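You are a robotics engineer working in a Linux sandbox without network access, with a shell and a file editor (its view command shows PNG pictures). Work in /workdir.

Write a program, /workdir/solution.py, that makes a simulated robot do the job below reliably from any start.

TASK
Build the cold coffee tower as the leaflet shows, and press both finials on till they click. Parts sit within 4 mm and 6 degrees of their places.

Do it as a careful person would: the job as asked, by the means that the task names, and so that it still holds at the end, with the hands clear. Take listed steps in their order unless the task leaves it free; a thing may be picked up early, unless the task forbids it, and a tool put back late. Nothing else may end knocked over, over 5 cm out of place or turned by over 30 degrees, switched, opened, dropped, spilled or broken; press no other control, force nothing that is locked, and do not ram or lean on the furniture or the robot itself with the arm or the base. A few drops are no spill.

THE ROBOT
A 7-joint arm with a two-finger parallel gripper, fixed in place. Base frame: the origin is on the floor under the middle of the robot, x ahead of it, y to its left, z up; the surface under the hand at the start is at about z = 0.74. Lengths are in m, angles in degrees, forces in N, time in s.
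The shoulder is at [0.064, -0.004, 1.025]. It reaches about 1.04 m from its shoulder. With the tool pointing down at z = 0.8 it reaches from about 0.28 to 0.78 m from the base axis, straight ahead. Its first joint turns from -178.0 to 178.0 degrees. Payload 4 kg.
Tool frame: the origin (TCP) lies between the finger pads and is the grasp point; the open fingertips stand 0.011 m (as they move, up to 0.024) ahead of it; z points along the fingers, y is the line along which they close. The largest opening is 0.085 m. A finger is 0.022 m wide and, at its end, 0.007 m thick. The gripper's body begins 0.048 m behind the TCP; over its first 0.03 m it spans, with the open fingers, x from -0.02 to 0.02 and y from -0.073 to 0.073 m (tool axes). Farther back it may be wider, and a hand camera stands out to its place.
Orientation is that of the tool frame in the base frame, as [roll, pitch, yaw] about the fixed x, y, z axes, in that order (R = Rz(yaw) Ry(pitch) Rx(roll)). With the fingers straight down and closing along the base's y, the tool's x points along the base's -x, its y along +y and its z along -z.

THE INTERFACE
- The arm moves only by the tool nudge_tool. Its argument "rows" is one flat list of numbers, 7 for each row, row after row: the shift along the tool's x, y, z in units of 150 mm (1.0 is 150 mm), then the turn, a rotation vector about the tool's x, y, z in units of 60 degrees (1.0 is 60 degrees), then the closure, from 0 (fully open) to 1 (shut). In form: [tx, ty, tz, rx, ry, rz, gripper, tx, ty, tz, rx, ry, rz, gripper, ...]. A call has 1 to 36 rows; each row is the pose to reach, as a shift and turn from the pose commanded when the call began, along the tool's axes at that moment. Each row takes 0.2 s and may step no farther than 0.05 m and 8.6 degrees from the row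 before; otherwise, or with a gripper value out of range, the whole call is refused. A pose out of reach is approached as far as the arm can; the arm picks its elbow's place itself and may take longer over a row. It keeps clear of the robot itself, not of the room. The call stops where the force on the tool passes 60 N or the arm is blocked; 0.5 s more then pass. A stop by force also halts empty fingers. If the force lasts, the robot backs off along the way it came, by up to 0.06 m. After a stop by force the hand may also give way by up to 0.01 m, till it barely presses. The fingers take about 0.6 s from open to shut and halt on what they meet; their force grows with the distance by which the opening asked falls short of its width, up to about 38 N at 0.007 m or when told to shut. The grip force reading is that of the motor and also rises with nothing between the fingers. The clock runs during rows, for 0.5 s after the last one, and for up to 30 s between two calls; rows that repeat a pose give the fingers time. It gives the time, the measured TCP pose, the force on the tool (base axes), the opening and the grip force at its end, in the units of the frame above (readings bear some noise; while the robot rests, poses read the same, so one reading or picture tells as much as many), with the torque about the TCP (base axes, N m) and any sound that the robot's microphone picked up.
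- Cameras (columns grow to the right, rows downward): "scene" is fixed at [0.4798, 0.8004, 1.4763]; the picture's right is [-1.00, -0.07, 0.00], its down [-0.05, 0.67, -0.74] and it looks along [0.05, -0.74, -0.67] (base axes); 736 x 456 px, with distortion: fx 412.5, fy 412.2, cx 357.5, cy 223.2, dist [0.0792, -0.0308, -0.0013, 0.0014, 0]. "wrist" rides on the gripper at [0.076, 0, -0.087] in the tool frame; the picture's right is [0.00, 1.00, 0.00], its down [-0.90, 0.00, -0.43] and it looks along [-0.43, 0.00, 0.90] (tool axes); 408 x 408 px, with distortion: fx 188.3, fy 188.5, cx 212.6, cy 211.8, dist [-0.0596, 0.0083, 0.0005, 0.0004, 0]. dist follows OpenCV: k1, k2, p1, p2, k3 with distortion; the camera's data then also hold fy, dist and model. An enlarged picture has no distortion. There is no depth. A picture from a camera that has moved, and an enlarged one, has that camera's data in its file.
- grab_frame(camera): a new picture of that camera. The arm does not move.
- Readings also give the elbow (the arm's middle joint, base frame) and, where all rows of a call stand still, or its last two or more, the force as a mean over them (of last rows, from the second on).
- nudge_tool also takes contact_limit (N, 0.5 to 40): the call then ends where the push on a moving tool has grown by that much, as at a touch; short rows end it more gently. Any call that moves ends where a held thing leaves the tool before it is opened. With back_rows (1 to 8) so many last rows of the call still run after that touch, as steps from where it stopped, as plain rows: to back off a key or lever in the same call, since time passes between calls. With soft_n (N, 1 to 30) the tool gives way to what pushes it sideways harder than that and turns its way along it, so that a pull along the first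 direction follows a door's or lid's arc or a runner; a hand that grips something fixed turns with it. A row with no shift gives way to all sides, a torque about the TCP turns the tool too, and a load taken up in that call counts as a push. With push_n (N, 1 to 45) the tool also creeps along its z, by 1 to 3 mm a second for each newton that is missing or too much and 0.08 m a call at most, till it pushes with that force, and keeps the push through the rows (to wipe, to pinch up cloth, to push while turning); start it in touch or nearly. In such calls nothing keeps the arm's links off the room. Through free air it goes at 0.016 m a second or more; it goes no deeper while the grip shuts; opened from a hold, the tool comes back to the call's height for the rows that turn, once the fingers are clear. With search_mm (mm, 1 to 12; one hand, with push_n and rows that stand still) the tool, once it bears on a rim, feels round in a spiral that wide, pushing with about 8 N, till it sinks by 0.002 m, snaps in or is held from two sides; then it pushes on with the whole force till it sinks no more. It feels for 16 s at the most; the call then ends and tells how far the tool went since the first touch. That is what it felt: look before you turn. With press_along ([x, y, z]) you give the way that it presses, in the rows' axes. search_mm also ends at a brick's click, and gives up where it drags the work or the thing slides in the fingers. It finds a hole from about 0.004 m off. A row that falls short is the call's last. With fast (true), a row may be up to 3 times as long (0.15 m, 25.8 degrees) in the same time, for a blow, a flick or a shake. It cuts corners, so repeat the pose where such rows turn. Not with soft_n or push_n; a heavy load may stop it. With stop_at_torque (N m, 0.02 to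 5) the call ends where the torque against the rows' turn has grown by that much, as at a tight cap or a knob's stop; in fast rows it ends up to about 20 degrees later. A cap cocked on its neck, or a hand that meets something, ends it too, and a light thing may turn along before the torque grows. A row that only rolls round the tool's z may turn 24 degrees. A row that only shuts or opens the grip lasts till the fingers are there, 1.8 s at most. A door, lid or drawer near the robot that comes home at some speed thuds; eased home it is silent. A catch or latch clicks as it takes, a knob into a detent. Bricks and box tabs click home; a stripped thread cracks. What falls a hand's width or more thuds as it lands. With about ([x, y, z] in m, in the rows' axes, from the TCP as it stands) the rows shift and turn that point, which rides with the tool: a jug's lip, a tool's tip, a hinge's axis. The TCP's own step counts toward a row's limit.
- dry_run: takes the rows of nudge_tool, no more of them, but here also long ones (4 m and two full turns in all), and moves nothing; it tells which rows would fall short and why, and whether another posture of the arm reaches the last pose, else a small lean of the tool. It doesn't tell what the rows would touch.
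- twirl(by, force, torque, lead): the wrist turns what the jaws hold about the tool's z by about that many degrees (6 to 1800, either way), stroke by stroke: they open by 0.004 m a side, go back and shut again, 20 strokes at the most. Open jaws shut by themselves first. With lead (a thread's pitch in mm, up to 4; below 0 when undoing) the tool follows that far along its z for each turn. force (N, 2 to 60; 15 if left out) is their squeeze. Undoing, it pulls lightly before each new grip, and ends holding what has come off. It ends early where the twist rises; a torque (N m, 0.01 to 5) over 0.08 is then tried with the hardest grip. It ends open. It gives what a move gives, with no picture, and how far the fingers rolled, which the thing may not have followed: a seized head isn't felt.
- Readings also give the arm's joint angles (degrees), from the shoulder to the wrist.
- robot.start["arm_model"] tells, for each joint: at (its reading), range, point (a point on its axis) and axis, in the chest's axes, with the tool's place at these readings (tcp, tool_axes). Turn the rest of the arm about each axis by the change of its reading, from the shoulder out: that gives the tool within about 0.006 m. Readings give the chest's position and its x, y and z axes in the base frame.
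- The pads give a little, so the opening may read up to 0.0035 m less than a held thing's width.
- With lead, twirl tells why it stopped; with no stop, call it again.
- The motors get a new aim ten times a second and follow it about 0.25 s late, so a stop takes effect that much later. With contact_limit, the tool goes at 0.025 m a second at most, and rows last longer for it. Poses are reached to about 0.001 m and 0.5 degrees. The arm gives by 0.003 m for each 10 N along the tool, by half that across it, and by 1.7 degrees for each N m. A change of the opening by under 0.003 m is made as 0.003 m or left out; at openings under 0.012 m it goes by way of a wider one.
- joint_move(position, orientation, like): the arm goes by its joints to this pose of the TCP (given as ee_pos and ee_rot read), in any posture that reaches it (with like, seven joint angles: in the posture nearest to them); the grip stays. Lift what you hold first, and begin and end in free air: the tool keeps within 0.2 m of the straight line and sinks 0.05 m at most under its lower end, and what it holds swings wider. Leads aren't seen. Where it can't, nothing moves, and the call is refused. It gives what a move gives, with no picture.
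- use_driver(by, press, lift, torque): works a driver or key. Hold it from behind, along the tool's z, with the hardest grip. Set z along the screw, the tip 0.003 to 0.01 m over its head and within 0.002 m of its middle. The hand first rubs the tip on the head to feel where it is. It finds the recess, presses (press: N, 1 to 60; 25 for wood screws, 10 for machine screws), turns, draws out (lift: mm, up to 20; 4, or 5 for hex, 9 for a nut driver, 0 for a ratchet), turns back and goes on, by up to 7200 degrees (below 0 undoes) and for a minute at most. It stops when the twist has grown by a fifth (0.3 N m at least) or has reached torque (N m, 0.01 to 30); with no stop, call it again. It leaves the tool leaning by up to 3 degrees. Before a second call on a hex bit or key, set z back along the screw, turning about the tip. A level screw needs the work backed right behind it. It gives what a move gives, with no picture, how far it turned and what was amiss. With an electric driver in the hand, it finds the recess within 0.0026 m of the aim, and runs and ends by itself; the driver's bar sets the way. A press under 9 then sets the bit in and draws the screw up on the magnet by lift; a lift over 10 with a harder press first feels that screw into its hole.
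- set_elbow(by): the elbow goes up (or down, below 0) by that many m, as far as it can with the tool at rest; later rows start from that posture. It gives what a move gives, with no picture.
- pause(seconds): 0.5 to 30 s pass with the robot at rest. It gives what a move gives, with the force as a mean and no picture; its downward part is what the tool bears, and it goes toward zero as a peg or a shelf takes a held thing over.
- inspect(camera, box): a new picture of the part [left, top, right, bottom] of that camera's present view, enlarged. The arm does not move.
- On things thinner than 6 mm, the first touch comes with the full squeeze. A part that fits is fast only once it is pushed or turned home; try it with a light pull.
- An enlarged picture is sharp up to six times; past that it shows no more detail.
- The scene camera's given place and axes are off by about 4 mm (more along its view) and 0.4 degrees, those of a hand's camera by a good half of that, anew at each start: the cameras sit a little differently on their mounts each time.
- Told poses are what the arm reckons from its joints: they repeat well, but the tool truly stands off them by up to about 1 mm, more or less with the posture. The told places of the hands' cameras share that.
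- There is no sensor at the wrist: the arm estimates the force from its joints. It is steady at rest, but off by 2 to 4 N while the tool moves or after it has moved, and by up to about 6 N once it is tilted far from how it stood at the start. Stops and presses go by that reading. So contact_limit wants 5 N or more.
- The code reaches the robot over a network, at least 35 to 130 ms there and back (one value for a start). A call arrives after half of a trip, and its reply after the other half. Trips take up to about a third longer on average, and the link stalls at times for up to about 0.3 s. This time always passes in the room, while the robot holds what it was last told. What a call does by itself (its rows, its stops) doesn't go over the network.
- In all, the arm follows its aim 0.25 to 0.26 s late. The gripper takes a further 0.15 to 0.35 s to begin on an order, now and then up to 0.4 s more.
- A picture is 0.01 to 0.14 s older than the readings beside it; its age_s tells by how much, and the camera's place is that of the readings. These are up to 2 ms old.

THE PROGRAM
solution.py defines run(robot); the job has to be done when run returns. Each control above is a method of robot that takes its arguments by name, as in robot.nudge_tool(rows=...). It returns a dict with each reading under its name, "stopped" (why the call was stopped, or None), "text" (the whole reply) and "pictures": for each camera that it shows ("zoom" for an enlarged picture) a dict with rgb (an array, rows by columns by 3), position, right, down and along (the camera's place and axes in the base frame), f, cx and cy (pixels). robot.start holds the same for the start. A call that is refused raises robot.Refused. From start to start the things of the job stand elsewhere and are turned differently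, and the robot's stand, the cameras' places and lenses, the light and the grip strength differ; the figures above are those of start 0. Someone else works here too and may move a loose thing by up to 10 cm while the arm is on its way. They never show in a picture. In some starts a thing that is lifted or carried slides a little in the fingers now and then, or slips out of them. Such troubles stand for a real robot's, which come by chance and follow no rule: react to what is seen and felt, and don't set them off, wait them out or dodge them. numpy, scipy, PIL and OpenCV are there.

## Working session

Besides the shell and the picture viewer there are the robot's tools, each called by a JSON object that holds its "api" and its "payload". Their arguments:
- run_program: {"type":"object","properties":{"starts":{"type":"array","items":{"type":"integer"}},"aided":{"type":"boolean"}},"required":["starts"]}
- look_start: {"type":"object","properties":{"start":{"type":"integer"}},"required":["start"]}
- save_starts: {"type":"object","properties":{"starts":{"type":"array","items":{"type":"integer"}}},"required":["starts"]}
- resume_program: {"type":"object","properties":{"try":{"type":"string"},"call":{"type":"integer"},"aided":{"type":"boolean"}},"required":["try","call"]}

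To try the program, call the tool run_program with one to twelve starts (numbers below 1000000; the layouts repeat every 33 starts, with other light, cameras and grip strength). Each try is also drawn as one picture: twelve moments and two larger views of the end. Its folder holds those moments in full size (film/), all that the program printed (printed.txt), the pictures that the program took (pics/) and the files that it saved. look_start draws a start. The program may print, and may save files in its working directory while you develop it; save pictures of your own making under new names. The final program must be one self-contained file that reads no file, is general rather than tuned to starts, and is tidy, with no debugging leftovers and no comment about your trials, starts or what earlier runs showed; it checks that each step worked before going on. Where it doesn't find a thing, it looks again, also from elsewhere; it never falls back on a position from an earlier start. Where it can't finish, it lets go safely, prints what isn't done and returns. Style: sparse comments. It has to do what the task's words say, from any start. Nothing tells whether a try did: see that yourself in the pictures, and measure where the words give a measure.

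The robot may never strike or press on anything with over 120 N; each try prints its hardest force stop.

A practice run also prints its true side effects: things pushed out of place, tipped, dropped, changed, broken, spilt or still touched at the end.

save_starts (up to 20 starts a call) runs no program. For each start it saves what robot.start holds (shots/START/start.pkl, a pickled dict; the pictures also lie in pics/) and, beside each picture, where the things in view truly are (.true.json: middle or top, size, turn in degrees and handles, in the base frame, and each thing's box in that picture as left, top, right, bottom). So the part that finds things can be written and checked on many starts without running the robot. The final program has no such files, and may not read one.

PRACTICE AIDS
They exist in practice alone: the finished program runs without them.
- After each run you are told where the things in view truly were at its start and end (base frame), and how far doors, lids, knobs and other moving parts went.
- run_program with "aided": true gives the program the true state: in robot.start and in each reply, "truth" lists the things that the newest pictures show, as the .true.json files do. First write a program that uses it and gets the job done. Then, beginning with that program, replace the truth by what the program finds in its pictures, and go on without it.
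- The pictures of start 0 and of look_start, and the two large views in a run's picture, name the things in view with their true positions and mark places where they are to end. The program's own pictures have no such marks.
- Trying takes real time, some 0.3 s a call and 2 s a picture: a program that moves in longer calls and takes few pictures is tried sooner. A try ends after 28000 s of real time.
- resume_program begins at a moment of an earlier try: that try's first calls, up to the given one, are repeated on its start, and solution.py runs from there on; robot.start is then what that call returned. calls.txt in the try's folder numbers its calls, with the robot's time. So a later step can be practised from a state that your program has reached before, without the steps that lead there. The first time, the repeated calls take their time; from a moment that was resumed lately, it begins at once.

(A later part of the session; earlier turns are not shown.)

```bash
cd /workdir; cat dev/m6_plan.py
```

```text
# ---------------------------------------------------------------- planning

# Where a part is gripped: width, lowest and highest point (mm).
BANDS = {'shelf': (56, 0, 12), 'short post': (22, 2, 50), 'medium post': (22, 2, 90), 'long post': (22, 2, 115),
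         'carafe': (55.4, 5, 50), 'funnel': (51.2, 34, 52), 'beaker': (54, 16, 77), 'basket': (54.2, 45, 57),
         'disc': (54.8, 6, 15), 'finial': (22, 0, 21), 'valve': (45.2, 26, 48), 'flask': (58, 24, 80),
         'lid': (18, 14, 27), UPTURNED + 'disc': (54.8, 6, 15), UPTURNED + 'lid': (58, 7, 12)}
LEANS = (0, 12, -12, 24, -24, 35, -35, 45, -45, 55, -55, 66, -66, 78, -78, 90, -90, 102, -102, 115, -115, 130, -130,
         145, -145, 160, -160, 180)
ALLOWANCE = np.array([0, 0.5, 1, 1] * 2 + [4] * 6) * MM
# The arm's radius at eight places each along the upper arm, the forearm and the wrist.
GIRTH = np.interp(range(24), (5, 7, 8, 10, 13, 15, 16, 20), (60, 78, 78, 56, 54, 64, 64, 47)) * MM
# The camera mast on the robot's stand, and its head.
MAST = np.vstack([ring(12) * 0.022 + [-0.065, 0.155, z] for z in np.arange(0.75, 1.5, 0.02)]
                 + [Board((130, 110, 100), BLACK, at=(-45, 155, 1510)).skin(0.02)[0]])
STAND_OFF = 0.09
LIFT = 0.04
HOVER = 0.025


def width_of(kind):
    return BANDS[kind][0] * MM


def sag_of(kind):
    """How far a held part may slide down between the pads and still be held."""
    return np.clip(BANDS[kind][2] - BANDS[kind][1], 10, 35) * MM


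@cache
def cloud(kind):
    return np.vstack([s.skin(2.5 * MM)[0] for s in SOLIDS[kind]])


def corners(boxes):
    return np.vstack([np.where(pick, boxes[:, 0], boxes[:, 1]) for pick in np.ndindex(2, 2, 2)])


def box_gap(points, boxes, allowance=ALLOWANCE):
    """The least distance between points and boxes, up to 15 mm."""
    points = points[points[:, 2] < boxes[:, 1, 2].max() + 0.015].T[:, None]
    low, high = boxes[:, 0].T[..., None], boxes[:, 1].T[..., None]
    d = np.maximum(np.maximum(low - points, points - high), 0) ** 2
    return min(0.015, (np.sqrt((d[0] + d[1] + d[2]).min(1, initial=1)) - allowance).min())


@cache
def grasps(kind):
    """Ways to hold a part, best first: (cost, lean from its axis, the tool's pose in the part's frame,
    the outermost points that touch a pad)."""
    width, low, high = BANDS[kind]
    boxes = hand_boxes(width * MM)
    tip = boxes[0, 1, 2]
    flat = kind == 'shelf'
    xs = np.arange(-87, 88, 2) if flat else [0]
    face = np.array([(x, 0, z) for x in xs for z in np.arange(low + 0.25, high, 0.5)]) * MM
    sides = np.arange(-60, 61, 20) if flat else np.arange(-8, 9, 2 if width < 30 else 4)
    out = []
    for lean in LEANS[:7] if flat else LEANS:
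        R = turn(EY, lean) @ np.diag([-1.0, 1, -1])
        for side in sides:
            longest, last = 0, np.inf
            for z in np.arange(high + 14, low - 14, -1.0) if abs(lean) <= 90 else np.arange(low - 14, high + 14, 1.0):
                G = frame(R, np.array([side, 0, z]) * MM - R[:, 2] * (tip - 0.011))
                p = carry(inv(G), face)
                p = p[(np.abs(p[:, 0]) < 0.0095) & (p[:, 2] < tip - 0.5 * MM) & (p[:, 2] > tip - 0.036)]
                touch = len(p) * (0.05 if flat else 0.5)
                deeper = longest <= 29 and touch >= max(5, longest + (0.7 if touch < 12 else 2.5 if touch < 20 else 5))
                farther = abs(lean) >= 45 and touch >= max(12, longest - 1) and abs(z - last) >= 20
                if not (deeper or farther):
                    continue
                longest, last = touch, z
                body = carry(inv(G), SKIN[kind][0])
                if box_gap(body, boxes[8:], 0) > 0.01 and box_gap(body, boxes[[2, 3, 6, 7]], 0) > 1.5 * MM:
                    if kind != 'lid' or box_gap(body[SKIN[kind][0][:, 2] < 0.0141], boxes, 0) > 1.5 * MM:
                        ends = p[np.r_[p.argmin(0)[::2], p.argmax(0)[::2]]] - EZ * tip
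                        cost = 8 / touch + abs(side) / (50 if flat else 25) + (abs(lean) / 60) ** 2 + 0.4 * (not deeper)
                        out.append((cost, lean, G, ends))
    return sorted(out, key=lambda g: g[0])


def leeway(ends, tools):
    """For each tool pose, how far the part could slide down between the pads before it left them."""
    down = unit(-tools[:, 2, [0, 2]] + 1e-6)
    sideways = (0.011 - np.sign(down[:, :1]) * ends[:, 0]) / np.abs(down[:, :1])
    return np.minimum(sideways, -ends[:, 2] / np.maximum(down[:, 1:], 1e-3)).max(1)


def turns_of(kind, T):
    """The poses that look like T, the part being turned about its axis."""
    if kind == 'shelf':
        return np.array([T, T @ frame(turn(EZ, 180))])
    level = np.degrees(np.arctan2(T[2, 1], T[2, 0])) if 10 < angle(T[:3, 2], EZ) < 170 else 0
    return np.array([T @ frame(turn(EZ, level + a)) for a in range(0, 360, 15)])


def backed(T, by):
    return T @ frame(p=[0, 0, -by])


class Room:
    """The obstacles, and the paths and postures that keep clear of them."""

    def __init__(self, kinematics, things):
        self.kinematics, self.things = kinematics, things
        self.points = np.vstack([t.points for t in things] + [MAST])
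        self.tree = cKDTree(self.points)
        self.near = {}

    def around(self, centre):
        key = tuple(np.round(centre, 2))
        if key not in self.near:
            far = np.linalg.norm(self.points - centre, axis=1)
            fine = [carry(t.T, cloud(t.kind)) for t in self.things if np.linalg.norm(t.points - centre, axis=1).min() < 0.07]
            self.near[key] = np.vstack([self.points[(far > 0.06) & (far < 0.32)]]
                                       + [p[np.linalg.norm(p - centre, axis=1) < 0.07] for p in fine])
        return self.near[key]

    def access(self, T, part):
        """The hand's clearance when it grips the part at T, comes open along its axis and leaves upward,
        and the opening for that."""
        width = width_of(part.kind)
        shut = hand_boxes(width)
        floor = (carry(T, corners(shut))[:, 2] - np.tile(2 * ALLOWANCE, 8)).min() - TABLE
        if floor < 0.3 * MM:
            return floor, OPEN
        points = carry(inv(T), self.around(carry(part.T, EZ * BANDS[part.kind][2] * MM)))
        clear = box_gap(points, shut)
        high = points[points @ T[2, :3] > -0.02]
        for rise in (0.012, 0.025, 0.04, 0.06, 0.085) if clear > 0 and T[2, 2] > -0.99 else ():
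            clear = min(clear, box_gap(high - rise * T[2, :3], shut))
        if clear < 0.3 * MM:
            return 0, OPEN
        for play in (14 * MM, 10 * MM, 7 * MM):
            boxes = hand_boxes(width + play)
            off_table = carry(T, corners(boxes))[:, 2].min() > TABLE
            boxes[:, 0, 2] -= STAND_OFF
            wide = box_gap(points, boxes) if off_table else 0
            if wide > min(clear - MM, 4 * MM):
                break
        return min(clear, wide, floor if floor < 1.2 * MM else floor + 4 * MM), width + play

    def arm_clearance(self, places, T):
        s = np.linspace(0, 1, 8)[:, None, None]
        links = [(places[:, 1], places[:, 3]), (places[:, 3], places[:, 5]), (places[:, 5], T[:, :3, 3] - 0.2 * T[:, :3, 2])]
        spine = np.vstack([a + s * (b - a) for a, b in links])
        clear = self.tree.query(spine, distance_upper_bound=0.13)[0]
        return (np.minimum(clear, spine[..., 2] - TABLE).reshape(24, -1) - GIRTH[:, None]).min(0)

    def postures(self, poses):
        """Joint angles for tool poses, and a cost that is infinite where the arm can't go."""
        q, ok = self.kinematics.solve(poses)
        T, places, _ = self.kinematics.forward(q)
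        d = np.degrees(q)
        strain = [(np.abs(d[:, 6]) - 145) / 20, (35 - d[:, 3]) / 20, (d[:, 3] - 132) / 10, (30 - d[:, 5]) / 15,
                  (d[:, 5] - 105) / 10, (np.abs(d[:, 4]) - 50) / 60, (np.abs(d[:, 2]) - 8) / 10]
        clear = self.arm_clearance(places, T)
        cost = (np.maximum(0, strain) ** 2).sum(0) + np.maximum(0, 0.04 - clear) / 0.03
        return q, np.where(ok & (clear > 0.012) & (self.self_clearance(T) > 0.02), cost, np.inf)

    def self_clearance(self, T):
        hand = np.einsum('nij,kj->nki', T[:, :3, :3], corners(hand_boxes(OPEN))) + T[:, None, :3, 3]
        return np.linalg.norm(hand[..., :2] - self.kinematics.points[0, :2], axis=2).min(1) - 0.075

    def clearances(self, q, gap, load=np.zeros((0, 3)), sag=0):
        """For rows of joint angles: the distance to the nearest obstacle, and the height over the table.
        The load counts too where it would hang after sliding down by `sag`, but may then pass closer."""
        T, places, _ = self.kinematics.forward(q)
        points = np.vstack([hand_points(round(gap, 2)), load])
        points = points @ np.swapaxes(T[:, :3, :3], 1, 2) + T[:, None, :3, 3]
        clear = [self.tree.query(points, distance_upper_bound=0.032)[0].min(1),
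                 self.arm_clearance(places, T), self.self_clearance(T)]
        if sag:
            clear.append(self.tree.query(points[:, -len(load):] - EZ * sag, distance_upper_bound=0.018)[0].min(1) + 0.014)
        return np.min(clear, 0), points[..., 2].min(1) - TABLE

    def route(self, A, qa, B, qb, gap, held=None, careful=True):
        """A clear way from A to B, or None: where a straight move out of A ends, the postures to swing through,
        and where a straight move into B begins. Where it can be done, a held thing (its pose given in the tool's
        frame) has room to slide, and is kept upright if it is so at both ends."""
        solve, forward = self.kinematics.solve, self.kinematics.forward
        load = held.points[::5] if held else np.zeros((0, 3))
        sag = sag_of(held.kind) if held and careful else 0
        level = sag and max(angle((T @ held.T)[:3, 2], EZ) for T in (A, B)) < 10
        clear_ends, high_ends = self.clearances(np.array([qa, qb]), gap, load, sag)

        def passable(poses, q):
            gone = np.linalg.norm(poses[:, :3, 3] - np.array([A, B])[:, None, :3, 3], axis=2)
            clear, high = self.clearances(q, gap, load, sag)
            need = (0.7 * clear_ends.clip(0, 0.03)[:, None] + 0.2 * np.maximum(0, gone - 0.05)).min(0)
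            floor = (high_ends[:, None] - 0.01 + 0.5 * np.maximum(0, gone - 0.03)).min(0)
            return ((clear >= np.minimum(need, 0.03) - MM) & (high >= np.minimum(floor, 0.11))).all()

        def exits(T, q):
            out = [(0, T, q)]
            inward = -unit(T[:3, 3] * [1, 1, 0])
            for way in (EZ, unit(EZ + 0.6 * inward), unit(0.5 * EZ - T[:3, 2])):
                poses = np.array([shifted(T, way * d) for d in np.arange(0, 0.37, 0.015)])
                qs, ok = solve(poses, q)
                for n in (4, 8, 13, 18, 24):
                    if not (ok[1:n + 1].all() and np.abs(qs[n] - q).max() < 1.3 and passable(poses[:n + 1], qs[:n + 1])):
                        break
                    out.append((n * 0.015 + 0.03, poses[n], qs[n]))
            return out

        def divided(knots, pace):
            pieces = [np.linspace(a, b, 2 + int(np.abs(b - a).max() / pace))[1:] for a, b in zip(knots, knots[1:])]
            return np.vstack([knots[0], *pieces])

        def swept(q0, q1):
            knots = [q0, q1]
            if level and (forward(divided(knots, 0.1))[0] @ held.T)[:, 2, 2].min() < 0.98:
                knots = divided(knots, 0.6)
                poses = forward(knots)[0]
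                poses[1:-1, :3, :3] = np.reshape([swing((T @ held.T)[:3, 2], EZ) @ T[:3, :3] for T in poses[1:-1]], (-1, 3, 3))
                knots, ok = solve(poses, knots)
                if not ok.all() or np.abs(np.diff(knots, axis=0)).max() > 1.1:
                    return None
            q = divided(knots, 0.035)
            poses = forward(q)[0]
            return list(knots[1:]) if passable(poses[::4], q[::4]) and passable(poses, q) else None

        def span(q0, q1):
            return np.linalg.norm((q1 - q0) * [0.5, 0.5, 0.3, 0.4, 0.3, 0.3, 0.15])

        if knots := swept(qa, qb):
            return A, knots, B
        starts, ends = exits(A, qa), exits(B, qb)
        pairs = sorted(((a, b) for a in starts for b in ends), key=lambda p: p[0][0] + p[1][0] + span(p[0][2], p[1][2]))
        for a, b in pairs[:40] + pairs[40::3]:
            if knots := swept(a[2], b[2]):
                return a[1], knots, b[1]
        down = np.diag([-1.0, 1, -1])
        stops = [frame(turn(EZ, heading) @ turn(EY, -lean) @ down @ turn(EZ, 180), turn(EZ, heading) @ [r, 0, z])
                 for heading in range(-60, 61, 20) for r, z, lean in ((0.36, 1.0, 0), (0.36, 1.22, 0), (0.52, 1.25, 20))]
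        qs, ok = solve(np.array(stops))
        qs[:, 6] = (qa[6] + qb[6]) / 2
        for q in sorted(qs[ok], key=lambda q: span(qa, q) + span(q, qb)):
            first, second = (sorted(options, key=lambda e: e[0] + span(e[2], q)) for options in (starts, ends))
            out = next(((T, knots) for _, T, q0 in first if (knots := swept(q0, q))), None)
            back = out and next(((T, knots) for _, T, q1 in second if (knots := swept(q, q1))), None)
            if back:
                return out[0], out[1] + back[1], back[0]
        return self.route(A, qa, B, qb, gap, held, False) if sag and held.kind != 'basket' else None

    def buried(self, part):
        """The things that stand or lean on the part."""
        own = part.points
        tree = cKDTree(own[:, :2])
        out = []
        for thing in self.things:
            p = thing.points
            d, i = tree.query(p[:, :2], k=8, distance_upper_bound=3 * MM)
            over = np.isfinite(d) & (p[:, 2:] > own[i.clip(0, len(own) - 1), 2] + 4 * MM)
            if thing.kind in BANDS and over.any(1).sum() > 5 and thing.middle[2] > part.middle[2] + 3 * MM:
                out.append(thing)
        return out


@cache
def hand_points(gap):
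    boxes = hand_boxes(gap)
    skins = [Board((b[1] - b[0]) / MM, BLACK, at=np.r_[b[:, :2].mean(0), b[0, 2]] / MM).skin(0.025)[0] for b in boxes]
    return np.vstack(skins + [corners(boxes)])


Plan = namedtuple('Plan', 'cost part pose q opening')


def workable(room, tools, rise):
    """Joint angles and costs for tool poses at which a part is taken or set down."""
    raised = tools.copy()
    raised[:, 2, 3] += rise
    q, strain = room.postures(np.vstack([tools, raised, backed(tools, 0.035)]))
    q, strain = q.reshape(3, -1, 7), strain.reshape(3, -1).max(0)
    strain[np.ptp(q, axis=0).max(1) > 0.8] = np.inf
    return q[0], strain + 0.5 * (1 + tools[:, 2, 2]) ** 2


def plan_pick(room, part, goals, q_now, rise, ledge=-np.inf, bound=np.inf):
    """The best way to take the part so that it can be set at one of the goals, coming down by `rise`.
    The fingers stay above `ledge`, a height on the part."""
    sides = [turns_of(part.kind, part.T), np.vstack([turns_of(part.kind, g) for g in goals])]
    pads, reach, best = corners(hand_boxes(width_of(part.kind))[:2]), {}, None
    for cost, lean, G, ends in grasps(part.kind):
        if cost >= bound:
            break
        if carry(G, pads)[:, 2].min() < ledge + 1.2 * MM:
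            continue
        if lean not in reach:
            reach[lean] = [workable(room, side @ G, lift) for side, lift in zip(sides, (LIFT, rise))]
        (qa, a), (qb, b) = reach[lean]
        a, b = (c + weight / (1 + leeway(ends, side @ G) / MM) for c, side, weight in zip((a, b), sides, (9, 3)))
        total = (cost + (a + 0.08 * np.abs(qa - q_now).max(1))[:, None] + b
                 + 0.08 * np.abs(qa[:, None] - qb).max(2))
        openings = [{}, {}]
        while total.min() < bound:
            i, j = np.unravel_index(total.argmin(), total.shape)
            if i in openings[0] and j in openings[1]:
                q, ok = room.kinematics.solve(np.array([sides[0][i], sides[1][j]]) @ G, np.array([qa[i], qb[j]]))
                if ok.all():
                    bound = total[i, j]
                    best = Plan(bound, part, sides[0][i] @ G, q[0], openings[0][i])
                total[i, j] = np.inf
                continue
            side, k = (0, i) if i not in openings[0] else (1, j)
            clear, openings[side][k] = room.access(sides[side][k] @ G, Thing(part.kind, sides[side][k]))
            extra = np.inf if clear < 1.2 * MM else 2.5 * MM / clear - 0.16
            total[(k, slice(None)) if side == 0 else (slice(None), k)] += extra
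    return best


def plan_place(room, held, goals, q_now, rise):
    """Ways to set the held part (its pose given in the tool's frame) at one of the goals, best first."""
    ends = np.vstack([turns_of(held.kind, g) for g in goals])
    tools = ends @ inv(held.T)
    q, cost = workable(room, tools, rise)
    cost += 0.08 * np.abs(q - q_now).max(1)
    plans = []
    for i in np.argsort(cost)[:np.isfinite(cost).sum()]:
        part = Thing(held.kind, ends[i])
        clear, opening = room.access(tools[i], part)
        if clear > 0.3 * MM:
            plans.append(Plan(cost[i] + 2.5 * MM / clear, part, tools[i], q[i], opening))
        if len(plans) == 12:
            break
    return sorted(plans, key=lambda p: p.cost)




def plan_roll(room, part, way):
    """Ways to roll a lying part, best first: the pose at which the shut fingertips bear on it, its joint angles,
    and the stroke."""
    boxes, axis = hand_boxes(0), np.cross(EZ, way)
    centre = carry(part.T, EZ * np.mean(BANDS[part.kind][1:]) * MM)
    options = []
    for lean, side, yaw in product((0, 15, 30), (0, 20, -20, 40, -40), range(0, 360, 30)):
        along, _, normal = (turn(axis, lean) @ np.c_[way, axis, EZ]).T
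        R = turn(along, side) @ np.c_[along, -axis, -normal] @ turn(EZ, yaw)
        tips = corners(boxes[[0, 4]]) @ R.T
        sole = tips[tips @ normal < (tips @ normal).min() + 0.3 * MM]
        half = np.ptp(sole @ along) / 2 - 4 * MM
        for start in (half, 0) if half > 3 * MM else ():
            touch = frame(R, centre + normal * width_of(part.kind) / 2 - sole.mean(0) - along * start)
            options.append((touch, (start + half) * (way + along), (lean + abs(side)) / 20 + 0.02 / (start + half)))
    touches, strokes, cost = (np.array(a) for a in zip(*options))
    q, strain = workable(room, touches, HOVER)
    cost += strain
    for i in np.argsort(cost)[:np.isfinite(cost).sum()]:
        ends = [touches[i], shifted(touches[i], strokes[i])]
        poses = np.array(ends + [backed(T, 0.035) for T in ends])
        if (all(box_gap(carry(inv(T), room.around(centre)), boxes) > 1.5 * MM
                and carry(T, corners(boxes))[:, 2].min() > TABLE + 5 * MM for T in poses)
                and room.kinematics.solve(poses, q[i])[1].all()):
            yield touches[i], q[i], strokes[i]
```

```bash
cd /workdir; cat dev/m4_find.py
```

```text
# ---------------------------------------------------------------- finding things

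CELL = 5 * MM
CORNER = np.array([0.1, -0.8])
CELLS = (180, 320)
GROUND = np.indices(CELLS).transpose(1, 2, 0) * CELL + CORNER
LEVEL, LEVELS = 6 * MM, 26
STUBBY = ('funnel', 'valve', 'finial')
ROOM = [GREEN, PINE, WHITE, BLACK, GROUNDS, STEEL, PAPER]
RESTS = {'funnel': (0, 55, 90, 180), 'valve': (0, 52, 90, 180), 'beaker': (0, 47, 90, 180),
         'flask': (0, 56, 90, 180), 'lid': (0, 90, 143), 'disc': (0, 90), 'basket': (0, 85, 180), 'carafe': (0, 90, 180),
         'finial': (0, 90), 'leaflet': (60,), **{f'{size} post': (0, 90) for size in ('short', 'medium', 'long')}}
SHOULDER = {'funnel': 26 * MM, 'valve': 26 * MM, 'beaker': 15 * MM, 'flask': 14 * MM}


def cell_of(point):
    return tuple(np.clip((point[:2] - CORNER) / CELL, 0, np.subtract(CELLS, 1)).astype(int))


def cast(solids, T, eye, rays):
    """Distances and colours where rays from eye meet solids that stand at T."""
    eye, rays = carry(inv(T), eye), rays @ T[:3, :3]
    t, colour = (np.array(a) for a in zip(*[s.trace(eye, rays) for s in solids]))
    return t.min(0), colour[t.argmin(0), np.arange(len(rays))]


def hand_solids(gap):
    return [Board((b[1] - b[0]) / MM, BLACK, at=np.r_[b[:, :2].mean(0), b[0, 2]] / MM)
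            for b in hand_boxes(gap)[:9]]


def hand_screens(view):
    load = [(view.held.solids, view.tool @ view.held.T)] if view.held else []
    return [(hand_solids(view.gap), view.tool)] + load


class Canvas:
    """A view at half size, with the distance and the likelihood of what explains each pixel so far."""

    def __init__(self, view, table, things=()):
        self.view, self.eye = view, view.T[:3, 3]
        self.ll = view.likelihoods()
        self.shape = self.ll.shape[:2]
        u = np.indices(self.shape)[::-1].transpose(1, 2, 0) * 2 + 0.5
        self.rays = unit(np.dstack([(u - view.c) / view.f, np.ones(self.shape)]) @ view.T[:3, :3].T)
        self.P = np.array([[view.f, 0, view.c[0] - 0.5], [0, view.f, view.c[1] - 0.5], [0, 0, 2]]) @ inv(view.T)[:3]
        self.depth = (self.eye[2] - TABLE + 0.004) / np.maximum(-self.rays[..., 2], 1e-3)
        i = np.rint((self.eye[:2] + self.rays[..., :2] * self.depth[..., None] - CORNER) / CELL).astype(int)
        on_table = table[i[..., 0].clip(0, CELLS[0] - 1), i[..., 1].clip(0, CELLS[1] - 1)]
        room = np.maximum(self.ll[..., ROOM].max(2), self.ll.max(2) - 2.5)
        self.best = np.where(on_table, self.ll[..., GREEN], room)
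        hand = np.min([cast(*s, self.eye, self.rays.reshape(-1, 3))[0] for s in hand_screens(view)], 0)
        self.depth[ndimage.binary_dilation(np.isfinite(hand).reshape(self.shape), iterations=2)] = 0
        for thing in things:
            self.add(thing)

    def pixels(self, points):
        h = points @ self.P[:, :3].T + self.P[:, 3]
        return h[..., :2] / np.maximum(h[..., 2:], 1e-3)

    def cover(self, thing):
        """The pixels in which the thing would show: rows, columns, distances and colours."""
        u = self.pixels(thing.points)
        low, high = (np.clip(a, 0, self.shape[::-1]).astype(int) for a in (u.min(0) - 2, u.max(0) + 4))
        y, x = np.mgrid[low[1]:high[1], low[0]:high[0]].reshape(2, -1)
        t, colour = cast(thing.solids, thing.T, self.eye, self.rays[y, x]) if len(y) else (y, y)
        front = t <= self.depth[y, x]
        return y[front], x[front], t[front], colour[front]

    def add(self, thing):
        y, x, t, colour = self.cover(thing)
        self.depth[y, x] = t
        self.best[y, x] = np.maximum(self.ll[y, x, colour], self.ll[y, x].max(1) - 0.7 if thing.kind == 'leaflet' else -9)

    def bareness(self, thing):
        """For each pixel of the thing, how much better the table's colour fits than its own."""
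        y, x, _, colour = self.cover(thing)
        return self.ll[y, x, GREEN] - self.ll[y, x, colour]

    def gain(self, points, colour):
        """How much better the pixels of these points are explained by their colours."""
        u = np.rint(self.pixels(points)).astype(int)
        x, y = u[..., 0].clip(0, self.shape[1] - 1), u[..., 1].clip(0, self.shape[0] - 1)
        shown = (x == u[..., 0]) & (y == u[..., 1]) & (np.linalg.norm(points - self.eye, axis=-1) < self.depth[y, x] + 0.004)
        return shown * (self.ll[y, x, colour] - self.best[y, x])


def table_top(views):
    """Which cells of the ground plan belong to the table."""
    votes = np.zeros(CELLS)
    for view in views:
        canvas = Canvas(view, np.ones(CELLS, bool))
        seen = canvas.depth > 0
        votes += plan_of(canvas, (seen * np.where(canvas.ll.argmax(2) == GREEN, 1, -0.5)).astype(np.float32), TABLE)
    labels, _ = ndimage.label(ndimage.binary_opening(votes > 0.2, iterations=2))
    sizes = np.bincount(labels.ravel(), minlength=2)
    cells = np.argwhere(labels == 1 + sizes[1:].argmax())[:, ::-1].astype(np.int32)
    mask = np.zeros(CELLS, np.uint8)
    return cv2.fillConvexPoly(mask, cv2.convexHull(cells), 1) > 0 if len(cells) else mask > 0


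def plan_of(canvas, image, z):
    """An image of the canvas as it falls on the ground plan at height z."""
    H = canvas.P @ [[0, CELL, CORNER[0]], [CELL, 0, CORNER[1]], [0, 0, z], [0, 0, 1]]
    return cv2.warpPerspective(image, H, CELLS[::-1], flags=cv2.INTER_LINEAR | cv2.WARP_INVERSE_MAP)


def resting(kind, tilt, axis=EX):
    """The pose of a thing that rests at this tilt on z = 0, with its middle over the origin."""
    R = turn(axis, tilt)
    middle = R @ BOUNDS[kind].mean(0)
    return frame(R, [-middle[0], -middle[1], -(SKIN[kind][0] @ R[2]).min()])


def footing(kind, tilt, xy, things):
    """The height on which a thing with its middle at each xy would rest."""
    z = np.full(len(xy), TABLE)
    for board in things:
        if board.kind in BOARDS[1:] and kind not in BOARDS:
            slab = board.solids[0]
            p = carry(inv(board.T), np.c_[xy, z])
            top = board.T[2, 3] + 2 * slab.half[2]
            z[(np.abs(p[:, :2]) < slab.half[:2]).all(1)] = top
            for x, r in slab.holes:
                if r > 0.01 and tilt == 0 and kind in SHOULDER:
                    z[np.hypot(p[:, 0] - x, p[:, 1]) < 0.008] = max(TABLE, top - SHOULDER[kind])
    return z


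def colour_volume(canvases, floor):
    """For each level over the floor and each cell, how much each material there would add to explaining the pictures."""
    volume = np.zeros((LEVELS, *CELLS, len(SAMPLES)), np.float32)
    for c in canvases:
        gain = np.maximum(c.ll - c.best[..., None], -2.5) * (c.depth > 0)[..., None]
        layers = [np.ascontiguousarray(gain[..., k:k + 4]) for k in range(0, len(SAMPLES), 4)]
        aside = ((GROUND - c.eye[:2]) ** 2).sum(2)
        for level, z in enumerate(floor + LEVEL * np.arange(LEVELS)):
            shown = plan_of(c, c.depth.astype(np.float32), z) + 0.006 > np.sqrt(aside + (z - c.eye[2]) ** 2)
            volume[level] += np.dstack([plan_of(c, layer, z) for layer in layers]) * shown[..., None]
    return volume


def matches(volume, floor, thing, spots, rng):
    """The thing, turned about the vertical and set on those of the spots where its colours fit best."""
    kind, wide, upright = thing.kind, thing.kind in BOARDS, not 1 < thing.tilt < 179
    points, shades = [], []
    for eye in ring(5) * 0.16 + EZ * 0.4:
        rays = unit(rng.choice(thing.points, 30 if wide else 16) - eye)
        t, colour = cast(thing.solids, thing.T, eye, rays)
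        hit = np.isfinite(t)
        points.append(eye + rays[hit] * t[hit, None])
        shades.append(colour[hit])
    points, shades = np.vstack(points), np.concatenate(shades)
    low = points[:, 2] < (LEVELS - 1) * LEVEL
    yaws = (np.arange(-130, -49, 5) if kind == 'leaflet' else np.arange(0, 180, 6) if wide
            else np.zeros(1) if upright else np.arange(0, 360, 20))

    def index(p):
        return (np.rint(p / [CELL, CELL, LEVEL]) @ np.array(volume.strides)[[1, 2, 0]] / volume.itemsize).astype(np.int32)

    origins = index(spots - np.r_[CORNER, floor])[:, None]
    scores = np.array([volume.take(origins + index(points[low] @ turn(EZ, yaw).T) + shades[low], mode='clip').mean(1)
                       for yaw in yaws])
    stubby = kind in STUBBY
    for rank in range(7 if 'post' in kind and upright else COUNT[kind] + 1):
        near = np.linalg.norm(spots - spots[scores.max(0).argmax()], axis=1) < (0.05 if wide else 0.025)
        local = scores * near
        for _ in range(1 if wide or upright else 8 if stubby and rank < COUNT[kind] else 2):
            j, i = np.unravel_index(local.argmax(), local.shape)
            if local[j, i] > 0.3:
                yield Thing(kind, frame(turn(EZ, yaws[j]), spots[i]) @ thing.T)
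            local[np.abs((yaws - yaws[j] + 180) % 360 - 180) < (30 if stubby else 90)] = 0
        scores[:, near] = 0


def seeds(canvases, kinds, things, allowed, rng):
    """Likely poses for each kind as it rests on the table or a board, from a dense search of the ground plan."""
    volume = colour_volume(canvases, TABLE)
    evidence = volume[:12].max(0)
    for kind in kinds:
        for board in things:
            if board.kind == 'peg board' and 'post' in kind:
                yield from (Thing(kind, board.T @ frame(p=peg.at + EZ * 0.012)) for peg in board.solids[1:])
            if board.kind == 'rack' and kind in SHOULDER:
                yield from (Thing(kind, board.T @ frame(p=[x, 0, 0.03 - SHOULDER[kind]])) for x, _ in board.solids[0].holes)
        near = allowed & (ndimage.maximum_filter(evidence[..., np.unique(SKIN[kind][2])].max(2), 5) > 1.5)
        xy = GROUND[::2, ::2][near[::2, ::2]] if kind in BOARDS else GROUND[near]
        for tilt in RESTS.get(kind, (0,)) if len(xy) else ():
            spots = np.c_[xy, footing(kind, tilt, xy, things)]
            yield from matches(volume, TABLE, Thing(kind, resting(kind, tilt)), spots, rng)


def stray_seeds(canvases, kinds, things, allowed, rng):
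    """Likely poses at any tilt and height, for parts that may be caught on other things."""
    within = [t.points[:, 2].max() for t in things if t.kind != 'leaflet' and allowed[cell_of(t.middle)]]
    for floor in np.arange(TABLE - 0.03, max(within, default=0) + 0.01, 0.09):
        volume = colour_volume(canvases, floor)
        for kind in kinds:
            evidence = ndimage.uniform_filter(volume[..., np.unique(SKIN[kind][2])].max(3), 3)[5:21] * allowed
            best = np.argpartition(evidence.ravel(), -2000)[-2000:]
            level, i, j = np.unravel_index(best[evidence.ravel()[best] > 1], evidence.shape)
            spots = np.c_[GROUND[i, j], floor + (level + 5) * LEVEL]
            for tilt in (range(-60, 61, 30) if kind == 'shelf' else range(0, 181, 30)) if len(spots) else ():
                centred = frame(turn(EX, tilt)) @ frame(p=-BOUNDS[kind].mean(0))
                yield from matches(volume, floor, Thing(kind, centred), spots, rng)


def settle(thing, canvases, spread, rng):
    """Shifts and turns a thing about its middle till its colours lie best on the pictures."""
    skin, normals, colours = SKIN[thing.kind]
    pick = rng.permutation(len(skin))[:900 if thing.kind in BOARDS else 450]
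    middle = thing.middle
    p, n, colours = carry(thing.T, skin[pick]), normals[pick] @ thing.T[:3, :3].T, colours[pick]
    samples = []
    for c in canvases:
        u = c.pixels(p)
        if ((u > 0) & (u < c.shape[::-1])).all(1).any():
            rays = unit(p - c.eye)
            facing = -(rays * n).sum(1)
            free = cast(thing.solids, thing.T, c.eye, rays)[0] > np.linalg.norm(p - c.eye, axis=1) - 2 * MM
            samples.append((c, np.flatnonzero(np.where(facing > 0, free, facing > -0.3))))
    x, width = np.zeros(6), np.array(spread, float)
    for _ in range(9):
        tries = x + rng.normal(size=(40, 6)) * width
        R = np.swapaxes(Rotation.from_rotvec(tries[:, 3:]).as_matrix(), 1, 2)
        points, facings = (p - middle) @ R + middle + tries[:, None, :3], n @ R
        score = np.zeros(len(tries))
        for c, i in samples:
            d = c.eye - points[:, i]
            area = np.maximum(0, (d * facings[:, i]).sum(2)) / (d * d).sum(2) ** 1.5
            score += (area * c.gain(points[:, i], colours[i])).sum(1)
        elite = tries[np.argsort(-score)[:7]]
        x, width = elite.mean(0), 0.5 * width + 0.5 * elite.std(0)
    return Thing(thing.kind, nudged(thing, x))


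def nudged(thing, x):
    middle = thing.middle
    return frame(p=middle) @ twist(x) @ frame(p=-middle) @ thing.T


def worth(thing, canvases):
    """How much the thing adds to explaining the pictures, how far its materials' colours fall
    short on average, and how many pixels show it."""
    gain, miss, count = 0, np.zeros(len(SAMPLES)), np.zeros(len(SAMPLES))
    for c in canvases:
        y, x, _, colour = c.cover(thing)
        if len(y):
            ll = c.ll[y, x, colour]
            gain += (ll - c.best[y, x]).sum()
            miss += np.bincount(colour, c.ll[y, x].max(1) - ll, len(SAMPLES))
            count += np.bincount(colour, minlength=len(SAMPLES))
    weight = count ** 0.3 * (count > 0.03 * count.sum())
    return gain, (weight * miss / np.maximum(count, 1)).sum() / max(weight.sum(), 1), count.sum()


def screens_for(thing, view, others):
    near = [t for t in others if t is not thing and t.kind != 'leaflet'
            and np.linalg.norm(t.middle - thing.middle) < 0.25]
    return [(t.solids, t.T) for t in near] + hand_screens(view)


def shows(view, thing):
    return view.inside(view.pixels(carry(inv(view.T), thing.points[::7]))).sum() > 8


def refine(thing, views, others, spread, reach=4 * MM):
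    """The thing as its edges place it, and how well the edges bear it out."""
    views = [v for v in views if shows(v, thing)]
    x, support = fit_edges([(v, thing.solids, lambda x, v=v: inv(v.T) @ nudged(thing, x), screens_for(thing, v, others))
                            for v in views], spread, reach)
    return Thing(thing.kind, nudged(thing, x)), sum(s * n for s, n in support) / (1 + sum(n for _, n in support))


FLAT = np.array([4 * MM, 4 * MM, 0.5 * MM, 0.005, 0.005, 0.15])
FREE = np.array([4 * MM, 4 * MM, 4 * MM, 0.15, 0.15, 0.15])


def either_way_up(thing, views, others):
    """Decides which way up a flat thing lies, with its height held to that of its footing."""
    spot = np.r_[thing.middle[:2], footing(thing.kind, 0, thing.middle[None, :2], others)]
    if thing.tilt > 8 or thing.T[2, 3] > spot[2] + 5 * MM:
        return thing
    fits = [refine(Thing(thing.kind, shifted(resting(thing.kind, tilt), spot)), views, others, FLAT * [1, 1, 0.1, 0.1, 0.1, 0.1])
            for tilt in (0, 180)]
    return max(fits, key=lambda f: f[1])[0]


def propped(thing):
    """Poses that look about like this upright one, but in which the thing leans on something or lies on it."""
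    spot = frame(turn(EZ, np.degrees(np.arctan2(thing.T[1, 0], thing.T[0, 0]))), thing.T[:3, 3])
    if thing.kind == 'shelf':
        poses = [resting('shelf', tilt) for tilt in (20, -20, 50, -50, 90)]
        poses += [resting('shelf', tilt, EY) for tilt in (7, -7, 18, -18)] + [frame(p=EZ * z * MM) for z in (12, 30)]
    else:
        poses = [resting(thing.kind, 18, axis) for axis in ring(4)]
    return [Thing(thing.kind, spot @ T) for T in poses]


def pin_down(thing, canvases, others, rng):
    """The best fit to the edges from the thing's rough pose, or from others that are easily mistaken for it."""
    views, wide = [c.view for c in canvases], thing.kind in BOARDS
    shifts = (0, -8, 8, -16, 16) if thing.kind == 'peg board' else (0,)
    plain = max((refine(Thing(thing.kind, thing.T @ frame(p=EX * d * MM)), views, others, FLAT * [1, 1, 2, 5, 5, 1],
                        (12 if thing.kind == 'leaflet' else 4) * MM) for d in shifts), key=lambda f: f[1])
    fits = [plain]
    if thing.kind in BANDS and 5 < thing.tilt < 175:
        fits += [refine(thing, views, others, FREE * 0.7, reach * MM) for reach in (2, 4)]
    elif thing.kind in BANDS and thing.tilt < 5 and 0.1 < plain[1] < (0.36 if wide else 0.25):
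        spread = FREE * ([1, 1, 0.5, 0.4, 0.4, 0.2] if wide else 0.7)
        fits += [refine(settle(t, canvases, spread, rng), views, others, FREE * 0.7) for t in propped(thing)]
    return max(fits, key=lambda f: f[1] + (0.05 if thing.tilt < 5 else 0.02) * (f is plain))


def is_borne(thing, others):
    """Whether the thing touches the table or another thing, as it must if it is at rest."""
    height = thing.points[:, 2].min() - TABLE
    return height > -4 * MM and min([height] + [cKDTree(t.points).query(thing.points)[0].min() for t in others]) < 5 * MM


def find(views, table, known, wanted, region=None, hints=()):
    """Looks for the wanted kinds (a list, with repeats) among what the known things leave unexplained.
    Guesses are settled by colour, pinned down by edges and taken up, always the most promising first.
    Within a given region, parts may lie in any way."""
    rng = np.random.default_rng(0)
    canvases = [Canvas(v, table, known) for v in views]
    allowed = ndimage.binary_dilation(table, iterations=3) & (True if region is None else region)
    found, wanted = [], list(wanted)
    small = [k for k in COUNT if k not in BOARDS]
    for stage in (('leaflet', 'rack', 'base'), ('peg board', 'shelf'), small, BOARDS, small, small)[:6 if region is None else 3]:
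        kinds = [k for k in stage if k in wanted]
        if not kinds:
            continue
        ranked = [[np.inf, t, None, False] for t in seeds(canvases, kinds, known + found, allowed, rng)]
        ranked += [[np.inf, t, 1, False] for t in hints if t.kind in kinds]
        if region is not None:
            ranked += [[np.inf, t, None, True] for t in stray_seeds(canvases, kinds, known + found, allowed, rng) if t.kind in BANDS]
        while ranked:
            ranked.sort(key=lambda r: r[0])
            claim, thing, trust, stray = ranked.pop()
            if thing.kind not in wanted or claim <= 0:
                continue
            wide = thing.kind in BOARDS
            gain, miss, count = worth(thing, canvases)
            value = gain * np.exp(-0.5 * miss) * (2 if trust is None else trust) * (0.8 if stray else 1)
            if trust is None and not stray:
                value = max(value, 1)
            if value < 0.95 * claim:
                ranked.append([value, thing, trust, stray])
            elif trust is None and stray:
                ranked.append([np.inf, settle(thing, canvases, FREE, rng), 1, True])
            elif trust is None:
                for width in (5, 2) if thing.kind == 'leaflet' else (1,):
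                    thing = settle(thing, canvases, FLAT * [width, width, 0, 0, 0, 0.4 if wide else 1], rng)
                ranked.append([np.inf, thing, 1, False])
                if 5 < thing.tilt < 175 and not wide and thing.kind not in STUBBY:
                    ranked.append([np.inf, settle(thing, canvases, FREE * 1.3, rng), 1, False])
            elif trust == 1:
                thing, support = pin_down(thing, canvases, known + found, rng)
                thing.stats = [round(support, 2), 'stray' * stray]  #D
                if support > (0.2 if stray else 0.14) and (thing.kind not in BANDS or is_borne(thing, known + found) or region is None):
                    ranked.append([np.inf, thing, min(0.99, support / 0.45) * (0.75 if thing.tilt > 110 else 1), stray])
            elif gain > max(100, 0.6 * count) and miss < 1.6:
                thing.stats += [round(gain / max(count, 1), 2), round(miss, 2), int(count)]  #D
                found.append(either_way_up(thing, views, known + found) if thing.kind == 'disc' else thing)
                wanted.remove(thing.kind)
                for c in canvases:
                    c.add(thing)
    return found


PADS = [Board((21.7, b - a, 37.5), BLACK, at=(-0.4, side * (42.9 + (a + b) / 2), -25.3))
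        for side in (-1, 1) for a, b in ((0, 1.6), (1.6, 6.8))]


def calibrate(views, boards, fingers):
    """Finds how the camera sits on its mount, from the boards and the finger pads; corrects the views."""
    error = inv(views[0].told) @ views[0].T

    def pose(i, x):
        return nudged(boards[i], np.r_[x[7 + 3 * i:9 + 3 * i], x[6], 0, 0, x[9 + 3 * i]])

    sightings = [(v, PADS, lambda x: inv(MOUNT @ error @ twist(x[:6])), ()) for v in fingers]
    for i, board in enumerate(boards):
        board.T = frame(turn(EZ, np.degrees(np.arctan2(board.T[1, 0], board.T[0, 0]))), np.r_[board.T[:2, 3], TABLE])
        sightings += [(v, board.solids, lambda x, v=v, i=i: inv(v.told @ error @ twist(x[:6])) @ pose(i, x),
                       screens_for(board, v, ())) for v in views if shows(v, board)]
    x, _ = fit_edges(sightings, [3 * MM] * 3 + [0.008] * 3 + [0.5 * MM] + [4 * MM, 4 * MM, 0.03] * len(boards), 5 * MM)
    for i, board in enumerate(boards):
        board.T = pose(i, x)
    for v in views + fingers:
        v.T = v.told @ error @ twist(x[:6])
    return error @ twist(x[:6])
```

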